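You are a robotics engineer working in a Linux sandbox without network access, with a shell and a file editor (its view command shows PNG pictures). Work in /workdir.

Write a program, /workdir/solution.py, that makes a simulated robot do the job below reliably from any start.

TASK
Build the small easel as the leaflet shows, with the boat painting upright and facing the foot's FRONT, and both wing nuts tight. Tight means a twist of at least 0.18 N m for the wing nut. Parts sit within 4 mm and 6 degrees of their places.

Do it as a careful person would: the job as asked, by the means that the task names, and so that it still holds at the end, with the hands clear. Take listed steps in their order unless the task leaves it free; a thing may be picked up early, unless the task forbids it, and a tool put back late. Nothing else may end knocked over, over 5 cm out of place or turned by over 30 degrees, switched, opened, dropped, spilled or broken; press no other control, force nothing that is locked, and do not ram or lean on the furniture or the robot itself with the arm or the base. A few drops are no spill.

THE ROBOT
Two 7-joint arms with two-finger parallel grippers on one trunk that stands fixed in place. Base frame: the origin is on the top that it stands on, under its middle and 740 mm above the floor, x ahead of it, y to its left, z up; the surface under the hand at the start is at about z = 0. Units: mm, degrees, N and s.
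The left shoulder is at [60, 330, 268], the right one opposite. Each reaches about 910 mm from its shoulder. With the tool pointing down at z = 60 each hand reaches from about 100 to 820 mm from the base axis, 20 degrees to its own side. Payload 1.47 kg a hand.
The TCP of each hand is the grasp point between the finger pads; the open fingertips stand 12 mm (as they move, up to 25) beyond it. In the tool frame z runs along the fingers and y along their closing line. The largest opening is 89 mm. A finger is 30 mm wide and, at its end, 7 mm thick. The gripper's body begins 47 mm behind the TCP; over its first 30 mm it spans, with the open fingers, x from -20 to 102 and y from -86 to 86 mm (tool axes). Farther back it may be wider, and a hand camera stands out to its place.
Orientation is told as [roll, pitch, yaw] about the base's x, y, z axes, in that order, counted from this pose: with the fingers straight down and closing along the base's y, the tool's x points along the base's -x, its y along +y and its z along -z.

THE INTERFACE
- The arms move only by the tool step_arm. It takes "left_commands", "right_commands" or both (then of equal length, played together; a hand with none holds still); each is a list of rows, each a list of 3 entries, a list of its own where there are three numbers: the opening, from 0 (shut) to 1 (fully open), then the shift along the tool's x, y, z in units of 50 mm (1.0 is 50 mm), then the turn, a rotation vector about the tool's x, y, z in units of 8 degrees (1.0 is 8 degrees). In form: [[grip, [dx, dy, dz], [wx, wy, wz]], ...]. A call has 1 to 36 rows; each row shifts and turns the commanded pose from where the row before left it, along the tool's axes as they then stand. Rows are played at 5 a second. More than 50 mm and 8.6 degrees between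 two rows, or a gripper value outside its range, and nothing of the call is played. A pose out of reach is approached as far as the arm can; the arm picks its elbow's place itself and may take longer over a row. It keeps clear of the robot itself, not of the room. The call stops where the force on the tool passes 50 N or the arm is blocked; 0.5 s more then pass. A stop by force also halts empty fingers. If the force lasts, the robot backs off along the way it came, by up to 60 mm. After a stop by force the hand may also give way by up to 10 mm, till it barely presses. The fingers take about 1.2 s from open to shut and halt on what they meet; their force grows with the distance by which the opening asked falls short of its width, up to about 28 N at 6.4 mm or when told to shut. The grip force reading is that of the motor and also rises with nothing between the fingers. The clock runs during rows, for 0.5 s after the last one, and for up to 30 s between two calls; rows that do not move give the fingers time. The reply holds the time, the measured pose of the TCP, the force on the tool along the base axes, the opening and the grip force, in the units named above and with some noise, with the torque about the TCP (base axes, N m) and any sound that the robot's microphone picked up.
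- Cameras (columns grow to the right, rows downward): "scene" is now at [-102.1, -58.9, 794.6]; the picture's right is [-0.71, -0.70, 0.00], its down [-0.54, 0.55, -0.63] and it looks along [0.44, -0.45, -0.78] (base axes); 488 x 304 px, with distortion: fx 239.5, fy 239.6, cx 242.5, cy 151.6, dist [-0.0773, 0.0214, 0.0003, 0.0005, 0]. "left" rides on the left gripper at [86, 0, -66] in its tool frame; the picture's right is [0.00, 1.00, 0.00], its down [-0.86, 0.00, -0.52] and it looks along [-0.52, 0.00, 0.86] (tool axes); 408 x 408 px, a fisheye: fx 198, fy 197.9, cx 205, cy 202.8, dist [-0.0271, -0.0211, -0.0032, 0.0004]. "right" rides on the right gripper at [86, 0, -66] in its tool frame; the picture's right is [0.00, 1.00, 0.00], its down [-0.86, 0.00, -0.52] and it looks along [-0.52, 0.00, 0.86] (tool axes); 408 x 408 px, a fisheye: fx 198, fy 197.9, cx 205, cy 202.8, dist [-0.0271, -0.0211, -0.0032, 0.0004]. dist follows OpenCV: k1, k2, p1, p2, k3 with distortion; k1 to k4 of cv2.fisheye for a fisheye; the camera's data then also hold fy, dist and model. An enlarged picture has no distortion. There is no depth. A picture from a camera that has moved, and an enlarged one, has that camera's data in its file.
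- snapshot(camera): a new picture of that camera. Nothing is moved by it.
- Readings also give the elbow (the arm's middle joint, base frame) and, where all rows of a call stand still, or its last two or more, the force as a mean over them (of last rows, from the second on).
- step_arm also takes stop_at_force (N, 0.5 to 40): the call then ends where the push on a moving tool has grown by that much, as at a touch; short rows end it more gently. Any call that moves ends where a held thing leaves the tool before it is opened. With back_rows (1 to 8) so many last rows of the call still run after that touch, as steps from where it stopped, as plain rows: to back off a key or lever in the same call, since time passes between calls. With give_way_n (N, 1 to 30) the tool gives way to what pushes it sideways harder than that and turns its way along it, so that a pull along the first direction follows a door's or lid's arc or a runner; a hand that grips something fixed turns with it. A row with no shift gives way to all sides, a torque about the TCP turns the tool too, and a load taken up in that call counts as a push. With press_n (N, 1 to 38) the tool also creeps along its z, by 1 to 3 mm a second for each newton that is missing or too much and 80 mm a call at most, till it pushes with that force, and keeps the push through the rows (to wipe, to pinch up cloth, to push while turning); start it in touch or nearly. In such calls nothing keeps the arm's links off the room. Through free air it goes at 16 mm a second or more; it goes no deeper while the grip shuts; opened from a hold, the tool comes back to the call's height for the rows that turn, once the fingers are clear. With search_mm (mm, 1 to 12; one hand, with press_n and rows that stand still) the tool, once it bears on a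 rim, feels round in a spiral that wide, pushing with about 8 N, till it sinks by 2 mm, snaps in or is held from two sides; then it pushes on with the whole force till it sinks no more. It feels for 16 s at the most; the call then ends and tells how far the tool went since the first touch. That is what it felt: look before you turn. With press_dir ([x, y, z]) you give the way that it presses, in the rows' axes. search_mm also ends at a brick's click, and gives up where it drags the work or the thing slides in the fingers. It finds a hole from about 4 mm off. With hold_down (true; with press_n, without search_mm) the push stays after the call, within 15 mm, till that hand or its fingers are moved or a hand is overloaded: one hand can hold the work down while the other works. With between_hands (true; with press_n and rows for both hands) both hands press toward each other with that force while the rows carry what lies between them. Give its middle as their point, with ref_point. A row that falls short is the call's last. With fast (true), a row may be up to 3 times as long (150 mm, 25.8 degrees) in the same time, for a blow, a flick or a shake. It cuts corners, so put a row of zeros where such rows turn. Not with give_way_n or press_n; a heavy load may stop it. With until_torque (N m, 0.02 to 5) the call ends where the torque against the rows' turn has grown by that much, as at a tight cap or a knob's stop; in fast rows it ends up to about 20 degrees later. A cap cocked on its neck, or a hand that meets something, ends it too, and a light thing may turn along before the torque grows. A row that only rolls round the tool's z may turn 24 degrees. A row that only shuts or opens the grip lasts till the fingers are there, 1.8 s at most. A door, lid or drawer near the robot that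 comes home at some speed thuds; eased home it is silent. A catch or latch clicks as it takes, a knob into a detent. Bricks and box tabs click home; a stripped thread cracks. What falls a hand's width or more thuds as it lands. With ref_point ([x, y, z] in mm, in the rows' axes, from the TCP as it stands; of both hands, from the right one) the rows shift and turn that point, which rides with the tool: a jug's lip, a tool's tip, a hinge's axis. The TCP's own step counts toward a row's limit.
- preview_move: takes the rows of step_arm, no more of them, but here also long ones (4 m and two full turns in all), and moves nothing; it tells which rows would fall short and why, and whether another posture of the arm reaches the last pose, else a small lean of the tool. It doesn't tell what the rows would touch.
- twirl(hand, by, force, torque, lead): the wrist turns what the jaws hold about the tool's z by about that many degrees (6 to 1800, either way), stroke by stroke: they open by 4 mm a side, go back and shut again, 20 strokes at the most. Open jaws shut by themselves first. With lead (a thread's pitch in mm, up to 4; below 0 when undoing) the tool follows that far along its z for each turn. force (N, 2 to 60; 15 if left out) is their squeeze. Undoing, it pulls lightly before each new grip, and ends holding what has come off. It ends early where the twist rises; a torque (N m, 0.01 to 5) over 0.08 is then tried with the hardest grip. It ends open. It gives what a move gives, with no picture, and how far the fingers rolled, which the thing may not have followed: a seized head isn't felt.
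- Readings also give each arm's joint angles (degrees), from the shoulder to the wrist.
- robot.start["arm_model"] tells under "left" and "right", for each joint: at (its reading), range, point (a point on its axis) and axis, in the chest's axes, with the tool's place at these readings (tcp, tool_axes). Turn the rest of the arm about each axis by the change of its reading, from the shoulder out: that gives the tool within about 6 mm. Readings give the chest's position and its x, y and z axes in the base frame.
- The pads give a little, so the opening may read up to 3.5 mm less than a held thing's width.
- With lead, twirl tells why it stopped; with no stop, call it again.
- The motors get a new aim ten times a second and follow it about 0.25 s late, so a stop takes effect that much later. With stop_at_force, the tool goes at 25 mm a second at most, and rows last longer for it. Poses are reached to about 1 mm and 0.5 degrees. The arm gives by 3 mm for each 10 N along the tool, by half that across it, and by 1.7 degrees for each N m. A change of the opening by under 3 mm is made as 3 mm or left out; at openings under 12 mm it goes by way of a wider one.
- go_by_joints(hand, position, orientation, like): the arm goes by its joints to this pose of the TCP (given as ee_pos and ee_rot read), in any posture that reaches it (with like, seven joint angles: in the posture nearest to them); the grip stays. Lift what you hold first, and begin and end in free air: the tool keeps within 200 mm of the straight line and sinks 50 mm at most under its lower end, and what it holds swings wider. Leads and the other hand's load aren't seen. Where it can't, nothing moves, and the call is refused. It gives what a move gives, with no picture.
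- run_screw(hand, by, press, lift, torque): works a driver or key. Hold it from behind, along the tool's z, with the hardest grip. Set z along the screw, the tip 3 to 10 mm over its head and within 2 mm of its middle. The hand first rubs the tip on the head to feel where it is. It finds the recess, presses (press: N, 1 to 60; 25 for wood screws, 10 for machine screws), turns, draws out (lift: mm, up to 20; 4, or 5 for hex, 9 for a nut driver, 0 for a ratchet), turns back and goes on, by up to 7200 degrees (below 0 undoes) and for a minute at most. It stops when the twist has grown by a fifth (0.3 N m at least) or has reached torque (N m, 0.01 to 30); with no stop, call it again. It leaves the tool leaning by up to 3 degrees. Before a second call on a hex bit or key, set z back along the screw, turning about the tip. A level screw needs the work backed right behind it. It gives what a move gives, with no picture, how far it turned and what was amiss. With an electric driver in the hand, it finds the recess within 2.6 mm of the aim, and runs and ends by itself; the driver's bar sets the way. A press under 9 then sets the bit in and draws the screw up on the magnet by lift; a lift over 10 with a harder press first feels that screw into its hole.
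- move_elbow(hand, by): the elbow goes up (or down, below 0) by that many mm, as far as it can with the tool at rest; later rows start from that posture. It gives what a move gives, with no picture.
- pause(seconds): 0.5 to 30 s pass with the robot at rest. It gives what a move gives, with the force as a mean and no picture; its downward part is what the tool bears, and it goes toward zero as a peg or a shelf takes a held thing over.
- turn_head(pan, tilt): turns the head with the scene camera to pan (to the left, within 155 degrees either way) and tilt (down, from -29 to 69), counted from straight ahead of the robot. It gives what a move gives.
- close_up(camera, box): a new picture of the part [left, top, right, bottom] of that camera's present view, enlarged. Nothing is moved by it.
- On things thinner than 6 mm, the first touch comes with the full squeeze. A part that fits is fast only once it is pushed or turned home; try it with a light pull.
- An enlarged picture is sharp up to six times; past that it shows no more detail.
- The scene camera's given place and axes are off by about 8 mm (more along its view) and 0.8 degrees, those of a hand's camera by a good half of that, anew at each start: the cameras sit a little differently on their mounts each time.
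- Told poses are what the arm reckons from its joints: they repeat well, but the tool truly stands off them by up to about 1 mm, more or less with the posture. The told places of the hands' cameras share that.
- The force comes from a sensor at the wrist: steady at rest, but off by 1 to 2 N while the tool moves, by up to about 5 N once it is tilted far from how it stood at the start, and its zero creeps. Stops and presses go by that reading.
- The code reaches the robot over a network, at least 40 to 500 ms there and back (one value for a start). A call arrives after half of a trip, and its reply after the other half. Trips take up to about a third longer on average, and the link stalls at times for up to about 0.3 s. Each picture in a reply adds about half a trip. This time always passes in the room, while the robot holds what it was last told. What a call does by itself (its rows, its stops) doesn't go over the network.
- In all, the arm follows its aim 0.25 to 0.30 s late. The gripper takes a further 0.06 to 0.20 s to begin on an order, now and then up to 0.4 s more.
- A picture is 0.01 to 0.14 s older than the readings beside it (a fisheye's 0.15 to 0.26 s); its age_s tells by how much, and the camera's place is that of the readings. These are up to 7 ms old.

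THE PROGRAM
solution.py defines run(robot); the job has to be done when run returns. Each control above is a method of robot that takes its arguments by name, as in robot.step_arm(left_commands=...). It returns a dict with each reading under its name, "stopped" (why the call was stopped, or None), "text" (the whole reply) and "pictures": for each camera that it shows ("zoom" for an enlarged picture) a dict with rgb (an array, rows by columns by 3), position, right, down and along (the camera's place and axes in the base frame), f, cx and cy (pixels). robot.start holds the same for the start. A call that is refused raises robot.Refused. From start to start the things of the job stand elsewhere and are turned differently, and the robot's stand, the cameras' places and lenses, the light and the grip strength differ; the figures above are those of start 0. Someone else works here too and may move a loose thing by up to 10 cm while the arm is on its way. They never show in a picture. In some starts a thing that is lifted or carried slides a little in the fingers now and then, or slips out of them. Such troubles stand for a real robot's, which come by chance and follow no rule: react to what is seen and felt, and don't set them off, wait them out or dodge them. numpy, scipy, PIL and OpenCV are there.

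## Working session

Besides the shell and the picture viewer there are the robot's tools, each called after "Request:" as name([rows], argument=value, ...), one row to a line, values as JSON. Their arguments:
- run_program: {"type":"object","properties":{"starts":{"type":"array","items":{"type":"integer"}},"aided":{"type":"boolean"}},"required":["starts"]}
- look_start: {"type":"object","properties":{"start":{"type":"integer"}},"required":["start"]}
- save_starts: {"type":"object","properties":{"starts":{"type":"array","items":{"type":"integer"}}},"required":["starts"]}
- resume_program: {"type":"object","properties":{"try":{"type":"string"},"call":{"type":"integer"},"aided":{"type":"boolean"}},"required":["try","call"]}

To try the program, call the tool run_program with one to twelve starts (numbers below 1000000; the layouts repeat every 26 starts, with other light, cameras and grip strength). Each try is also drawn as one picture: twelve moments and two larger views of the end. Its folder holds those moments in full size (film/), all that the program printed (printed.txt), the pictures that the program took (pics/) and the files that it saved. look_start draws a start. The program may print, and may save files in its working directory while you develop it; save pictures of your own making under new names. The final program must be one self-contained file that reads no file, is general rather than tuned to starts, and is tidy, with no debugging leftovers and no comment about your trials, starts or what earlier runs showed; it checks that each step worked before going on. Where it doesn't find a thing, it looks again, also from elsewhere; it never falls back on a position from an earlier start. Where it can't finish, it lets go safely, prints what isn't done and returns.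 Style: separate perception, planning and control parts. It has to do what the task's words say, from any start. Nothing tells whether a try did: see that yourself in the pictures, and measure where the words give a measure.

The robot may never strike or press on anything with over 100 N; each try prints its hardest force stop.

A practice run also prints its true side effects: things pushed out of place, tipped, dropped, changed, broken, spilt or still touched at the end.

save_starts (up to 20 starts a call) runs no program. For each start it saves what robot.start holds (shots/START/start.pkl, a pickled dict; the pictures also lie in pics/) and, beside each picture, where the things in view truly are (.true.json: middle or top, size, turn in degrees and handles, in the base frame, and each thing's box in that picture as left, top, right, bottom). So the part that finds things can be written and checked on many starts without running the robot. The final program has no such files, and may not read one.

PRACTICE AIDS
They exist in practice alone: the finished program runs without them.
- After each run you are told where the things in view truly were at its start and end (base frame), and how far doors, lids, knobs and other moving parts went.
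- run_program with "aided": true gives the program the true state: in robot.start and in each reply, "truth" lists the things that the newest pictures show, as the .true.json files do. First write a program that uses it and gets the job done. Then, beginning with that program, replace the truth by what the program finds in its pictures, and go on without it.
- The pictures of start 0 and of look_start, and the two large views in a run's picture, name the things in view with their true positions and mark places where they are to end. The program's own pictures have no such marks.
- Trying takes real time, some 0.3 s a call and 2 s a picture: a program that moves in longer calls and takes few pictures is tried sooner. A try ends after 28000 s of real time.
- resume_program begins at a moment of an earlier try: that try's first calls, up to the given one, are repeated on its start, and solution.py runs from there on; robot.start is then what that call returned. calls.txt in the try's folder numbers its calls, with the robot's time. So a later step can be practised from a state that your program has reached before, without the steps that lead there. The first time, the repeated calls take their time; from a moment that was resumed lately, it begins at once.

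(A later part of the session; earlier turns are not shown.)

View /workdir/dev/m.png

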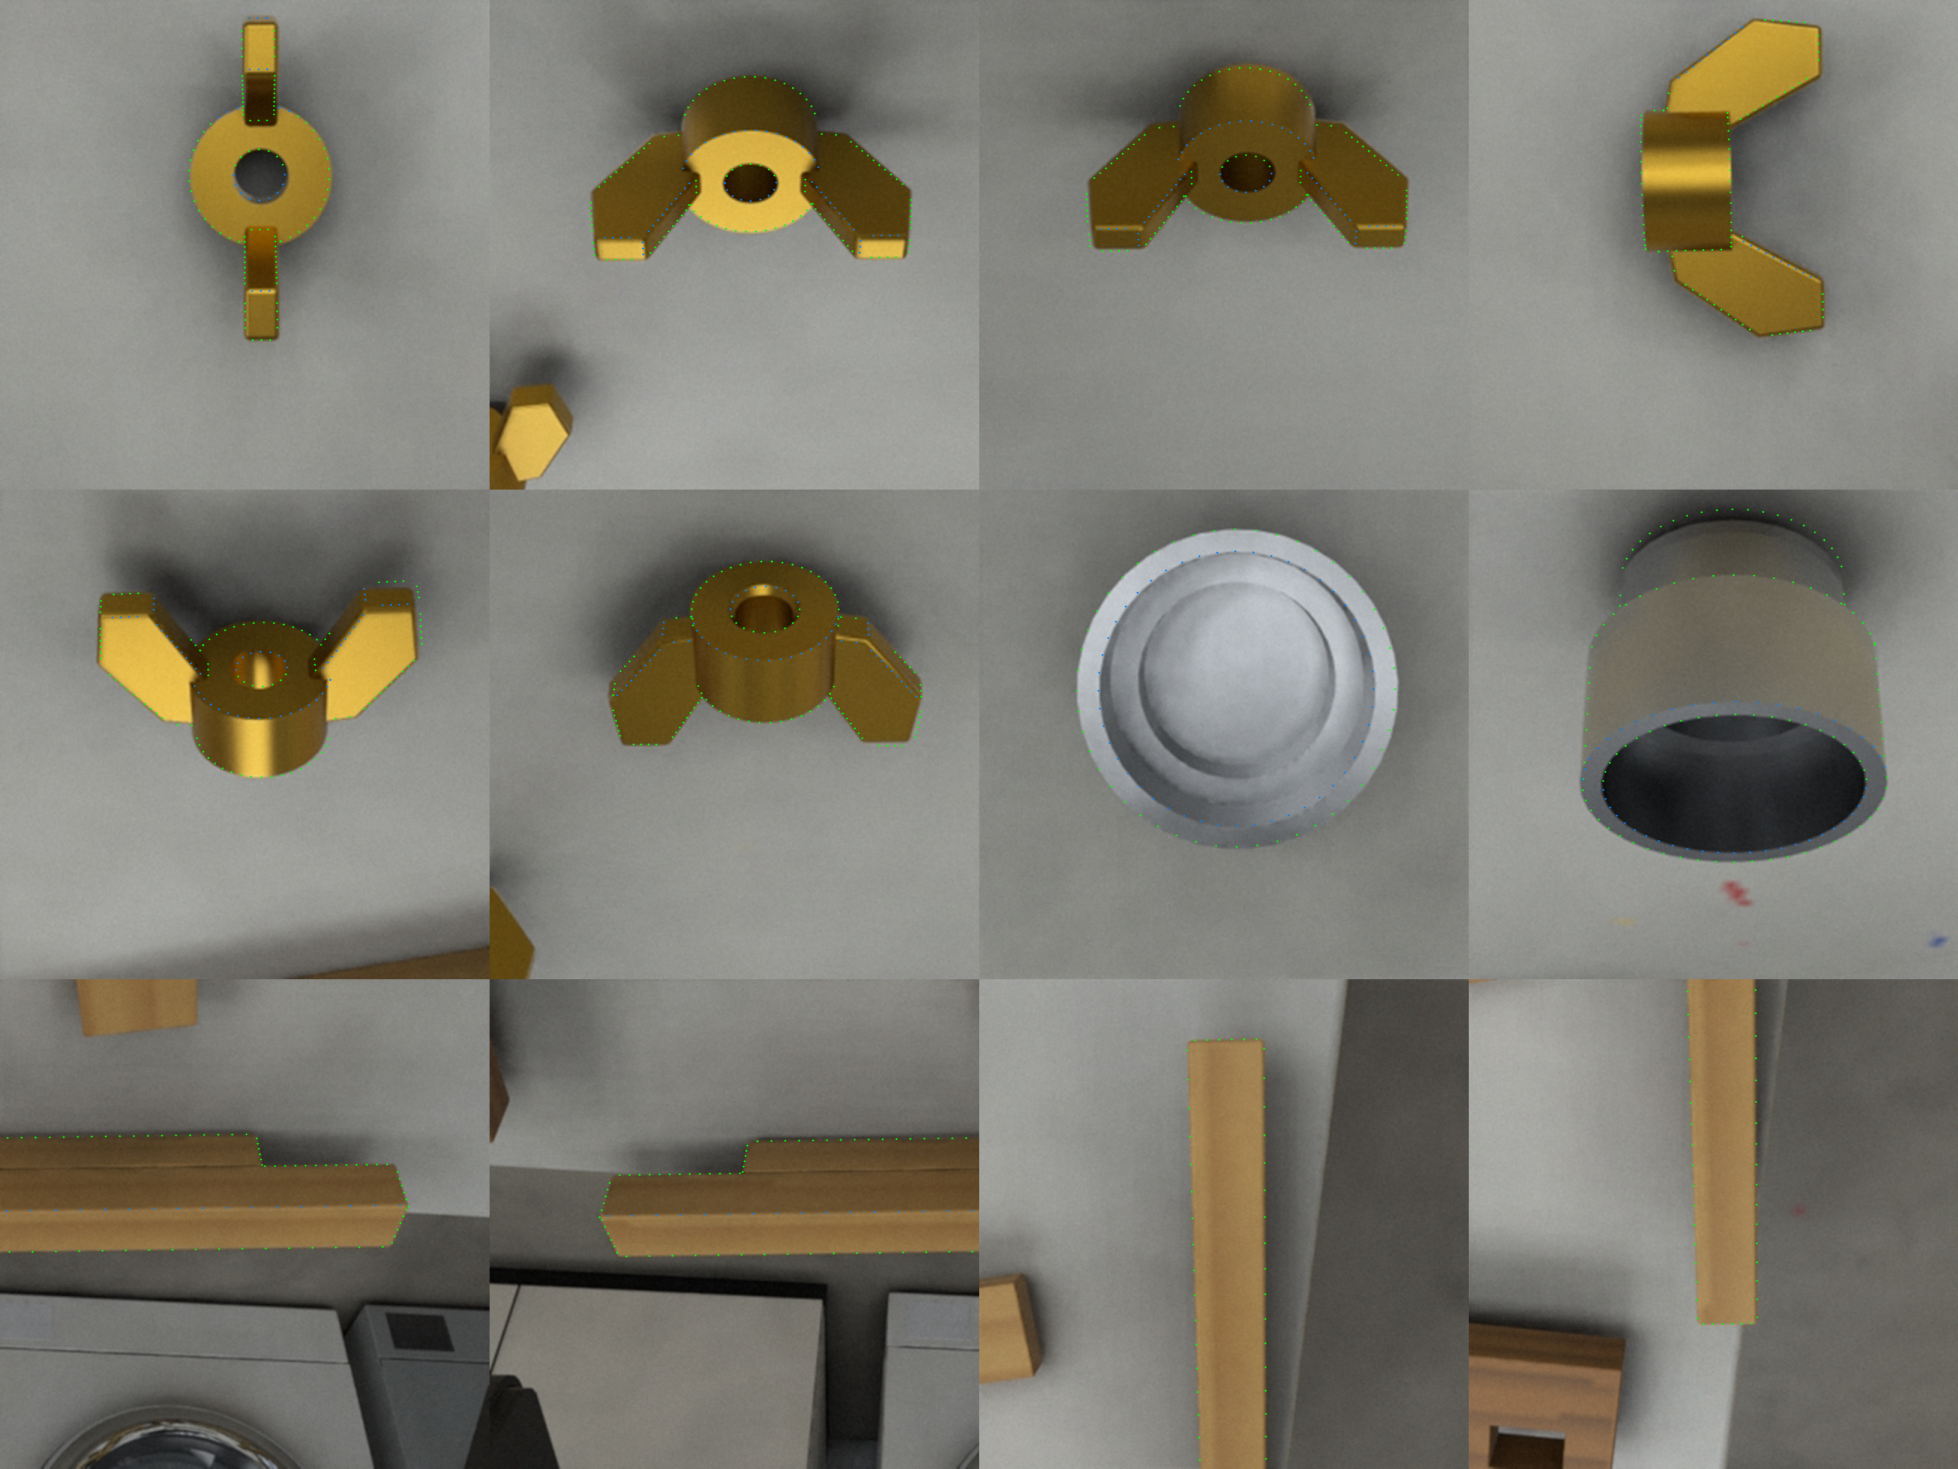

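```bash
cd /workdir; ls; ls dev dev/src; cat dev/src/a_geometry.py dev/src/b_shapes.py
```

```text
dev
lst.py
pics
runs
shots
solution.py
start0
dev:
base.py
d2.py
d3.py
dims.py
kin0.py
lay.png
layouts.py
lib0.py
m.png
m2.png
models0.py
mont.py
o2.py
ortho.py
pre.py
src
t.py
tk.py
util.py

dev/src:
a_geometry.py
b_shapes.py
d_vision.py
f_kinematics.py
import itertools
from dataclasses import dataclass, field

import cv2
import numpy as np
from scipy.spatial import ConvexHull
from scipy.spatial.transform import Rotation

# ======================================================================================
# Geometry. Poses are 4 x 4 matrices; lengths are in mm and angles in degrees.
# ======================================================================================

X, Y, Z = np.eye(3)
TOOL_DOWN = np.diag([-1.0, 1.0, -1.0])


def unit(v):
    v = np.asarray(v, float)
    return v / (np.linalg.norm(v, axis=-1, keepdims=True) + 1e-12)


def pose(place=(0, 0, 0), axes=None):
    T = np.eye(4)
    T[:3, 3] = place
    if axes is not None:
        T[:3, :3] = axes
    return T


def shift(x=0.0, y=0.0, z=0.0):
    return pose((x, y, z))


def turn(axis, degrees=1.0):
    return pose(axes=Rotation.from_rotvec(np.asarray(axis, float) * degrees, degrees=True).as_matrix())


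def inverse(T):
    return pose(-T[:3, :3].T @ T[:3, 3], T[:3, :3].T)


def apply(T, points):
    return np.asarray(points, float) @ T[:3, :3].T + T[:3, 3]


def rotation_vector(T):
    return Rotation.from_matrix(T[:3, :3]).as_rotvec(degrees=True)


def twist_pose(twist):
    """The pose for a small motion given as three shifts and a rotation vector."""
    return pose(twist[:3], turn(twist[3:])[:3, :3])


def pose_twist(T):
    return np.r_[T[:3, 3], rotation_vector(T)]


def apart(A, B):
    """The distance and the angle between two poses."""
    return np.linalg.norm(A[:3, 3] - B[:3, 3]), np.linalg.norm(rotation_vector(inverse(A) @ B))


def between(A, B, share):
    place = A[:3, 3] + share * (B[:3, 3] - A[:3, 3])
    return pose(place, (A @ turn(rotation_vector(inverse(A) @ B), share))[:3, :3])


def bearing(v):
    return np.degrees(np.arctan2(v[1], v[0]))


def box(x0, x1, y0, y1, z0, z1):
    return np.array([sorted((x0, x1)), sorted((y0, y1)), sorted((z0, z1))], float)


def box_corners(b):
    return np.array(list(itertools.product(*b)))


def both_sides(*boxes):
    """The boxes and their mirror images about x = 0."""
    return list(boxes) + [box(*-b[0], *b[1], *b[2]) for b in boxes]


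def ring(radius, z, x=0.0, y=0.0, count=16):
    a = np.arange(count) * 2 * np.pi / count
    return np.c_[x + radius * np.cos(a), y + radius * np.sin(a), np.full(count, z)]


# ======================================================================================
# Shapes: what the things look like and how much room they take
# ======================================================================================

class Shape:
    """Convex solids, with points along their edges for matching against pictures.

    A row of `edges` holds a point, its tangent, the normals of the two faces that meet
    there, and its kind.
    """

    RIDGE, GROOVE, ROUND, PRINT = range(4)

    def __init__(self, spacing=2.5, warm=True):
        self.spacing, self.warm = spacing, warm
        self.edges = np.zeros((0, 13))
        self.solids = []
        self.planes = []
        self.boxes = []

    def add_solid(self, corners):
        corners = np.asarray(corners, float)
        self.solids.append(corners)
        self.planes.append(np.unique(ConvexHull(corners).equations.round(5), axis=0))
        self.boxes.append(np.c_[corners.min(0), corners.max(0)])
        return self

    def add_line(self, a, b, first, second, kind=RIDGE):
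        a, b = np.asarray(a, float), np.asarray(b, float)
        length = np.linalg.norm(b - a)
        count = int(np.clip(length / self.spacing, min(length / 1.5, 6), 30))
        if length > 2.5:
            inset = min(1.5, length / 4) / length
            points = a + np.linspace(inset, 1 - inset, count)[:, None] * (b - a)
            rest = np.r_[unit(b - a), unit(first), unit(second), kind]
            self.edges = np.vstack([self.edges, np.c_[points, np.tile(rest, (count, 1))]])
        return self

    def add_blocks(self, blocks, holes=()):
        """The union of the boxes in `blocks`, less the boxes in `holes`."""
        cuts = [np.unique([b[k] for b in list(blocks) + list(holes)]) for k in range(3)]
        middles = np.stack(np.meshgrid(*[(c[1:] + c[:-1]) / 2 for c in cuts], indexing='ij'), -1)

        def within(boxes):
            return sum(((middles > b[:, 0]) & (middles < b[:, 1])).all(-1) for b in boxes) > 0

        filled = np.pad(within(blocks) & ~np.bool_(within(holes)), 1)
        for k in range(3):
            i, j = (k + 1) % 3, (k + 2) % 3
            cells = filled.transpose(i, j, k)
            for a, b in itertools.product(range(len(cuts[i])), range(len(cuts[j]))):
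                around = [tuple(cells[a:a + 2, b:b + 2, c + 1].ravel()) for c in range(len(cuts[k]) - 1)]
                for quarters, run in itertools.groupby(enumerate(around), key=lambda item: item[1]):
                    if sum(quarters) % 2:
                        run = [c for c, _ in run]
                        ridge = sum(quarters) == 1
                        odd = quarters.index(ridge)
                        sign = 1 if ridge else -1
                        ends = np.zeros((2, 3))
                        ends[:, i], ends[:, j], ends[:, k] = cuts[i][a], cuts[j][b], cuts[k][[run[0], run[-1] + 1]]
                        self.add_line(*ends, np.eye(3)[i] * sign * (1 - odd // 2 * 2),
                                      np.eye(3)[j] * sign * (1 - odd % 2 * 2), self.RIDGE if ridge else self.GROOVE)
        for b in blocks:
            self.add_solid(box_corners(b))
        return self

    def add_circle(self, radius, z, facing, outward=1, x=0.0, y=0.0):
        """The rim where a level face (facing up: 1, down: -1) meets a round wall."""
        count = int(np.clip(radius * 5, 16, 48))
        radial = ring(1, 0, count=count)
        rows = np.c_[ring(radius, z, x, y, count), np.cross(Z, radial), np.tile(Z * facing, (count, 1)),
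                     radial * outward, np.full(count, self.RIDGE)]
        self.edges = np.vstack([self.edges, rows])
        return self

    def add_cylinder(self, radius, z0, z1, rims=(-1, 1), solid=True):
        sides = ring(1, 0, count=24)
        half = turn(Z, 7.5)
        for side in sides:
            self.add_line(side * radius + Z * z0, side * radius + Z * z1,
                          apply(half, side), apply(inverse(half), side), self.ROUND)
        for facing in rims:
            self.add_circle(radius, z1 if facing > 0 else z0, facing)
        return self.add_solid(np.vstack([ring(radius, z, count=12) for z in (z0, z1)])) if solid else self

    def add_plate(self, outline, thickness):
        """A convex outline of (x, z) points, drawn out along y."""
        outline = np.insert(np.asarray(outline, float), 1, 0, axis=1)
        along = unit(np.roll(outline, -1, 0) - outline)
        normals = np.cross(along, Y)
        normals *= np.sign(np.sum(normals * (outline - outline.mean(0)), 1))[:, None]
        half = Y * thickness / 2
        for k, corner in enumerate(outline):
            self.add_line(corner - half, corner + half, normals[k - 1], normals[k])
            for side in (half, -half):
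                self.add_line(corner + side, outline[(k + 1) % len(outline)] + side, side, normals[k])
        return self.add_solid(np.vstack([outline - half, outline + half]))

    def add_print(self, corners, normal):
        for a, b in zip(corners, np.roll(corners, -1, 0)):
            self.add_line(a, b, normal, normal, self.PRINT)
        return self

    def drop_edges(self, unwanted):
        self.edges = self.edges[~unwanted(*self.edges[:, :3].T)]
        return self

    @property
    def corners(self):
        return np.vstack(self.solids)

    @property
    def middle(self):
        return (self.corners.min(0) + self.corners.max(0)) / 2

    def hides(self, points, eye):
        """Which of the points lie behind a solid as seen from the eye (all in the shape's frame)."""
        hidden = np.zeros(len(points), bool)
        rays = eye - points
        for planes in self.planes:
            height = points @ planes[:, :3].T + planes[:, 3] + 0.15
            rate = rays @ planes[:, :3].T
            crossing = -height / np.where(np.abs(rate) < 1e-9, 1e-9, rate)
            enter = np.where(rate < -1e-9, crossing, 0).max(1)
            leave = np.where(rate > -1e-9, crossing, 1).min(1)
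            hidden |= enter < leave
        return hidden
```

```bash
cd /workdir; cat dev/src/d_vision.py dev/src/f_kinematics.py
```

```text
# ======================================================================================
# Perception, part 1: pictures, and fitting shapes to their edges
# ======================================================================================

class View:
    """A picture with its camera. `mount` is how the camera truly sits against its told pose."""

    def __init__(self, picture, mount=None, blockers=()):
        self.picture = picture
        self.rgb = picture['rgb']
        self.told = pose(picture['position'], np.c_[picture['right'], picture['down'], picture['along']])
        self.mount = np.eye(4) if mount is None else mount
        self.blockers = list(blockers)
        self.size = np.array(self.rgb.shape[1::-1])
        colour = np.log(cv2.GaussianBlur(self.rgb.astype(np.float32), (0, 0), 0.7) + 12)
        red, green, blue = colour.transpose(2, 0, 1)
        self.channels = np.dstack([(red + green + blue) / 3, red - blue, green - (red + blue) / 2])

    @property
    def camera(self):
        return self.told @ self.mount

    def pixels(self, local):
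        """Where points, given in the camera's frame, lie in the picture."""
        p = self.picture
        x, y, z = np.moveaxis(local, -1, 0)
        if p.get('model') == 'fisheye':
            r = np.hypot(x, y) + 1e-9
            t = np.minimum(np.arctan2(r, z), 1.3)
            gain = t * np.polyval(np.r_[p['dist'][::-1], 1], t * t) / r
        else:
            gain = 1 / np.maximum(z, 1e-3)
            if 'dist' in p:
                r2 = np.minimum((x * x + y * y) * gain * gain, 2.5)
                gain = gain * (1 + p['dist'][0] * r2 + p['dist'][1] * r2 * r2)
        return np.stack([p['f'] * x * gain + p['cx'], p.get('fy', p['f']) * y * gain + p['cy']], -1)

    def project(self, points):
        return self.pixels(apply(inverse(self.camera), points))

    def within(self, pixels, border=3):
        inside = ((pixels > border) & (pixels < self.size - 1 - border)).all(-1)
        if self.picture.get('model') == 'fisheye':
            inside &= np.linalg.norm(pixels - self.size / 2, axis=-1) < self.size[0] / 2 - 6 - border
        return inside

    def clear(self, points, things=()):
        """Which points are hidden neither by the gripper nor by the (shape, pose) pairs."""
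        seen = np.ones(len(points), bool)
        for shape, T in self.blockers + list(things):
            back = inverse(T)
            seen[seen] = ~shape.hides(apply(back, points[seen]), apply(back, self.camera[:3, 3]))
        return seen

    def sample(self, pixels):
        flat = np.clip(pixels, -9, 9999).astype(np.float32).reshape(len(pixels), -1, 2)
        values = cv2.remap(self.channels, flat[..., 0], flat[..., 1], cv2.INTER_LINEAR, borderMode=cv2.BORDER_REPLICATE)
        return values.reshape(pixels.shape[:-1] + (3,))


def warmth(channels):
    """From 0 to 1, how much a colour is that of wood or brass and not that of the grey table."""
    return np.clip((channels[..., 1] - 0.24) / 0.24, 0, 1)


class EdgeScan:
    """The edges of a shape that a view should show, with the picture's contrast across each."""

    STEPS = 2

    def __init__(self, view, shape, T, pivot, reach, others=()):
        edges = shape.edges
        to_camera = inverse(view.camera) @ T
        eye = inverse(to_camera)[:3, 3]
        sight = unit(eye - edges[:, :3])
        first, second = np.sum(edges[:, 6:9] * sight, 1), np.sum(edges[:, 9:12] * sight, 1)
        kind = edges[:, 12]
        outline = (first * second < 0) & (kind != Shape.GROOVE)
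        keep = np.where(outline, (np.maximum(first, second) > 0.06) | (kind == Shape.ROUND),
                        (np.minimum(first, second) > 0) & (kind != Shape.ROUND))
        keep &= np.abs(np.sum(edges[:, 3:6] * sight, 1)) < 0.97
        local = apply(to_camera, edges[:, :3])
        keep &= (local[:, 2] > 5) & view.within(view.pixels(local))
        keep[keep] = ~shape.hides(edges[keep, :3], eye)
        keep[keep] = view.clear(apply(T, edges[keep, :3]), others)
        self.view, self.count = view, int(keep.sum())
        if not self.count:
            return
        edges, local, self.outline = edges[keep], local[keep], outline[keep]
        self.points, self.pixels = edges[:, :3], view.pixels(local)
        slope = np.stack([view.pixels(local + 0.01 * axis) - self.pixels for axis in np.eye(3)], -1) / 0.01
        along = unit(np.einsum('nij,nj->ni', slope, edges[:, 3:6] @ to_camera[:3, :3].T))
        normals = np.c_[-along[:, 1], along[:, 0]]
        across = np.einsum('ni,nij->nj', normals, slope)
        outward = np.sum(across * ((edges[:, 6:9] + edges[:, 9:12]) @ to_camera[:3, :3].T), 1)
        flip = np.where(outward < 0, -1.0, 1.0)[:, None]
        self.normals, self.scale = normals * flip, np.linalg.norm(across, axis=1)
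        across = unit(across * flip) @ (inverse(pivot) @ view.camera)[:3, :3].T
        self.jacobian = np.c_[across, np.radians(np.cross(apply(inverse(pivot) @ T, self.points), across))]
        self._read(along, int(np.clip(np.ceil(reach * np.median(self.scale)), 3, 70)))
        if shape.warm:
            painted = (edges[:, 12] == Shape.PRINT)[:, None]
            sides = np.where(self.outline[:, None], self.inner, np.minimum(self.inner, self.outer))
            self.contrast *= np.where(painted, 1, 0.15 + 0.85 * sides)

    def _read(self, along, half):
        k = self.STEPS
        offsets = np.arange(-(half + 2) * k, (half + 2) * k + 1) / k
        lines = self.pixels[:, None] + offsets[:, None] * self.normals[:, None]
        profile = sum(self.view.sample(lines + side * along[:, None]) for side in (-1.5, 0, 1.5)) / 3
        self.offsets = offsets[2 * k:-2 * k]
        self.inner, self.outer = warmth(profile[:, :-4 * k]), warmth(profile[:, 4 * k:])
        change = profile[:, 3 * k:-k] - profile[:, k:-3 * k]
        self.contrast = np.linalg.norm(change, axis=2) * self.view.within(lines[:, 2 * k:-2 * k], 1)

    def votes(self, twists, blur):
        """How well the picture bears out each small motion of the shape."""
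        merit = np.clip((self.contrast - 0.02) / 0.16, 0, 1)
        merit += 0.7 * self.outline[:, None] * np.clip(self.inner - self.outer, 0, 1)
        width = max(blur * np.median(self.scale) * self.STEPS, 1)
        merit = cv2.dilate(merit.astype(np.float32), np.ones((1, int(width) | 1), np.uint8))
        merit = cv2.GaussianBlur(merit, (int(4 * width) | 1, 1), 0.7 * width)
        merit[:, [0, -1]] = 0
        moved = (twists @ (self.jacobian * self.scale[:, None] * self.STEPS).T).round().astype(int)
        columns = np.clip(moved + merit.shape[1] // 2, 0, merit.shape[1] - 1)
        return merit[np.arange(self.count), columns].sum(1)

    def nearest(self, spread):
        """For each point the likeliest edge: how many mm off it lies, and how far to trust it."""
        c = self.contrast
        peak = np.zeros_like(c, bool)
        peak[:, 1:-1] = (c[:, 1:-1] >= c[:, :-2]) & (c[:, 1:-1] > c[:, 2:])
        width = np.maximum(spread * self.scale, 1.2)[:, None]
        merit = peak * np.clip(c - 0.02, 0, 0.25) * np.exp(-0.5 * (self.offsets / width) ** 2)
        best = np.clip(merit.argmax(1), 1, c.shape[1] - 2)
        before, at, after = (c[np.arange(self.count), best + d] for d in (-1, 0, 1))
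        fine = np.clip(0.5 * (before - after) / np.minimum(before - 2 * at + after, -1e-9), -1, 1)
        trust = np.clip((at - 0.025) / 0.07, 0, 1) * (merit.max(1) > 1e-4)
        return (self.offsets[best] + fine / self.STEPS) / self.scale, trust


@dataclass
class Fit:
    """A fitted pose; `support` is the share of the outline in view that the pictures bear out."""

    pose: np.ndarray
    support: float = 0.0
    points: int = 0
    information: np.ndarray = None


def fit_shape(shape, guess, views, spread, pivot=None, others=()):
    """Fit a shape's pose to the views.

    `spread` tells how far off the guess may be: three shifts and three turns in the axes of
    `pivot`, which is by default the shape's middle with the base's axes.
    """
    pivot = pose(apply(guess, shape.middle)) if pivot is None else pivot
    spread = np.asarray(spread, float)
    size = np.linalg.norm(apply(inverse(pivot) @ guess, shape.corners), axis=1).max()
    sway = np.hypot(spread[:3].max(), np.radians(spread[3:].max()) * size * 0.7)
    twist = np.zeros(6)
    chance = np.random.default_rng(0)

    def scans(reach):
        moved = pivot @ twist_pose(twist)
        found = [EdgeScan(view, shape, moved @ inverse(pivot) @ guess, pose(moved[:3, 3], pivot[:3, :3]), reach, others)
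                 for view in views]
        return [scan for scan in found if scan.count]

    share = 1.0
    while sway * share > 0.5:
        trials = chance.normal(size=(700, 6)) * spread * share
        trials[0] = 0
        found = scans(3 * sway * share)
        if not found:
            return Fit(guess)
        votes = sum(scan.votes(trials, 0.22 * sway * share) for scan in found) / sum(scan.count for scan in found)
        twist += trials[np.argmax(votes - 0.003 * np.sum(((twist + trials) / spread) ** 2, 1))]
        share *= 0.45
    for width in (1.2, 0.8, 0.6, 0.45, 0.45):
        found = scans(2.5 * width)
        if not found:
            return Fit(guess)
        misses, trust = np.concatenate([scan.nearest(width) for scan in found], 1)
        scale = np.concatenate([scan.scale for scan in found])
        jacobian = np.concatenate([scan.jacobian for scan in found])
        noise = np.hypot(0.5, 0.9 / scale)
        weight = trust / (1 + (misses / np.maximum(width, 0.8 / scale)) ** 2) ** 2 / noise ** 2
        information = jacobian.T @ (jacobian * weight[:, None])
        twist += np.linalg.solve(information + np.diag(spread ** -2), jacobian.T @ (weight * misses) - twist / spread ** 2)
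    outline = np.concatenate([scan.outline for scan in found])
    agrees = (np.abs(misses) < np.maximum(0.7, 1.2 / scale)) & (trust > 0.2)
    return Fit(pivot @ twist_pose(twist) @ inverse(pivot) @ guess,
               float(agrees[outline].sum() / max(outline.sum(), 12)), int(agrees.sum()), information)


# ======================================================================================
# Planning, part 1: the arm's kinematics
# ======================================================================================

class Chain:
    """Forward and inverse kinematics of one arm, for many postures at once."""

    def __init__(self, readings, hand):
        model = readings['arm_model'][hand]
        chest = pose(readings['chest position'], np.array(readings['chest axes']).T)
        self.reference = np.array(model['at'], float)
        self.limits = np.array(model['range'], float)
        self.points = apply(chest, model['point'])
        self.axes = unit(np.array(model['axis']) @ chest[:3, :3].T)
        tool_axes = Rotation.from_matrix(np.array(model['tool_axes']).T).as_matrix()
        self.tool = chest @ pose(model['tcp'], tool_axes)
        self.skew = np.array([np.cross(np.eye(3), axis) for axis in self.axes])
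        self.shoulder = self.points[1]

    def forward(self, postures):
        """The tool's poses, and each joint's place and axis."""
        angles = np.radians(np.atleast_2d(postures) - self.reference)
        count = len(angles)
        R, t = np.tile(np.eye(3), (count, 1, 1)), np.zeros((count, 3))
        places, axes = np.empty((2, count, 7, 3))
        for k, (point, skew) in enumerate(zip(self.points, self.skew)):
            places[:, k], axes[:, k] = R @ point + t, R @ self.axes[k]
            a = angles[:, k, None, None]
            R = R @ (np.eye(3) + np.sin(a) * skew + (1 - np.cos(a)) * (skew @ skew))
            t = places[:, k] - R @ point
        tools = np.tile(np.eye(4), (count, 1, 1))
        tools[:, :3, :3], tools[:, :3, 3] = R @ self.tool[:3, :3], R @ self.tool[:3, 3] + t
        return tools, places, axes

    def solve(self, goals, seeds, rounds=40):
        """Postures near the seeds that reach the goals, the third joint kept; and which ones do."""
        q = np.atleast_2d(seeds).astype(float)
        goals = np.broadcast_to(goals, (len(q), 4, 4))
        error = np.zeros((len(q), 6))
        busy = np.arange(len(q))
        for _ in range(rounds):
            tools, places, axes = self.forward(q[busy])
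            twist = Rotation.from_matrix(goals[busy, :3, :3] @ tools[:, :3, :3].transpose(0, 2, 1)).as_rotvec()
            error[busy] = np.c_[(goals[busy, :3, 3] - tools[:, :3, 3]) / 300, twist]
            J = np.concatenate([np.cross(axes, tools[:, None, :3, 3] - places) / 300, axes], 2)
            J[:, 2] = 0
            size = np.linalg.norm(error[busy], axis=1)
            damping = (1e-4 + 0.05 * size ** 2)[:, None, None] * np.eye(6)
            step = J @ np.linalg.solve(J.transpose(0, 2, 1) @ J + damping, error[busy, :, None])
            q[busy] += np.degrees(np.clip(step[..., 0], -0.5, 0.5))
            busy = busy[size > 1e-4]
            if not len(busy):
                break
        return q, np.linalg.norm(error, axis=1) < 1e-3

    def slack(self, postures):
        """How far each posture is from the nearest joint limit."""
        return np.minimum(postures - self.limits[:, 0], self.limits[:, 1] - postures).min(-1)

    def seeds(self, goals, swivel=0.0):
        """Rough elbow-up postures for the goals, with the wrist bent either way."""
        goals = np.reshape(goals, (-1, 4, 4))
        wrists = goals[:, :3, 3] - 247 * goals[:, :3, 2] - self.shoulder
        side = np.sign(self.axes[0, 2])
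        q = np.tile([0.0, 10, swivel, 100, 0, 60, 0], (len(goals), 1))
        q[:, 0] = side * np.degrees(np.arctan2(wrists[:, 1], wrists[:, 0])) - swivel
        span = np.clip(np.linalg.norm(wrists, axis=1), 150, 635)
        q[:, 3] = 157 - 2 * np.degrees(np.arcsin(span / 650)) + 46
        q[:, 1] = 100 - np.degrees(np.arcsin(np.clip(wrists[:, 2] / span, -1, 1))) - 0.55 * q[:, 3]
        _, _, axes = self.forward(q)
        forearm, hinge, aim = side * axes[:, 4], axes[:, 5], goals[:, :3, 2]
        q[:, 4] = side * np.degrees(np.arctan2(np.sum(aim * hinge, 1), np.sum(aim * np.cross(hinge, forearm), 1)))
        q[:, 5] = np.degrees(np.arccos(np.clip(np.sum(aim * forearm, 1), -1, 1)))
        other = q.copy()
        other[:, 4] -= 180 * np.where(q[:, 4] > 0, 1, -1)
        other[:, 5] *= -1
        q = np.stack([q, other], 1).reshape(-1, 7)
        left = self.forward(q)[0][:, :3, :3].transpose(0, 2, 1) @ np.repeat(goals[:, :3, :3], 2, 0)
        q[:, 6] = side * np.degrees(np.arctan2(left[:, 1, 0], left[:, 0, 0]))
        return q

    def postures(self, goals, swivel=0.0):
        """For each goal two postures, and which of them reach it."""
        goals = np.reshape(goals, (-1, 4, 4))
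        q, reached = self.solve(np.repeat(goals, 2, 0), self.seeds(goals, swivel))
        q = (q + 180) % 360 - 180
        return q.reshape(-1, 2, 7), (reached & (self.slack(q) > 0) & (q[:, 3] > 28)).reshape(-1, 2)
```

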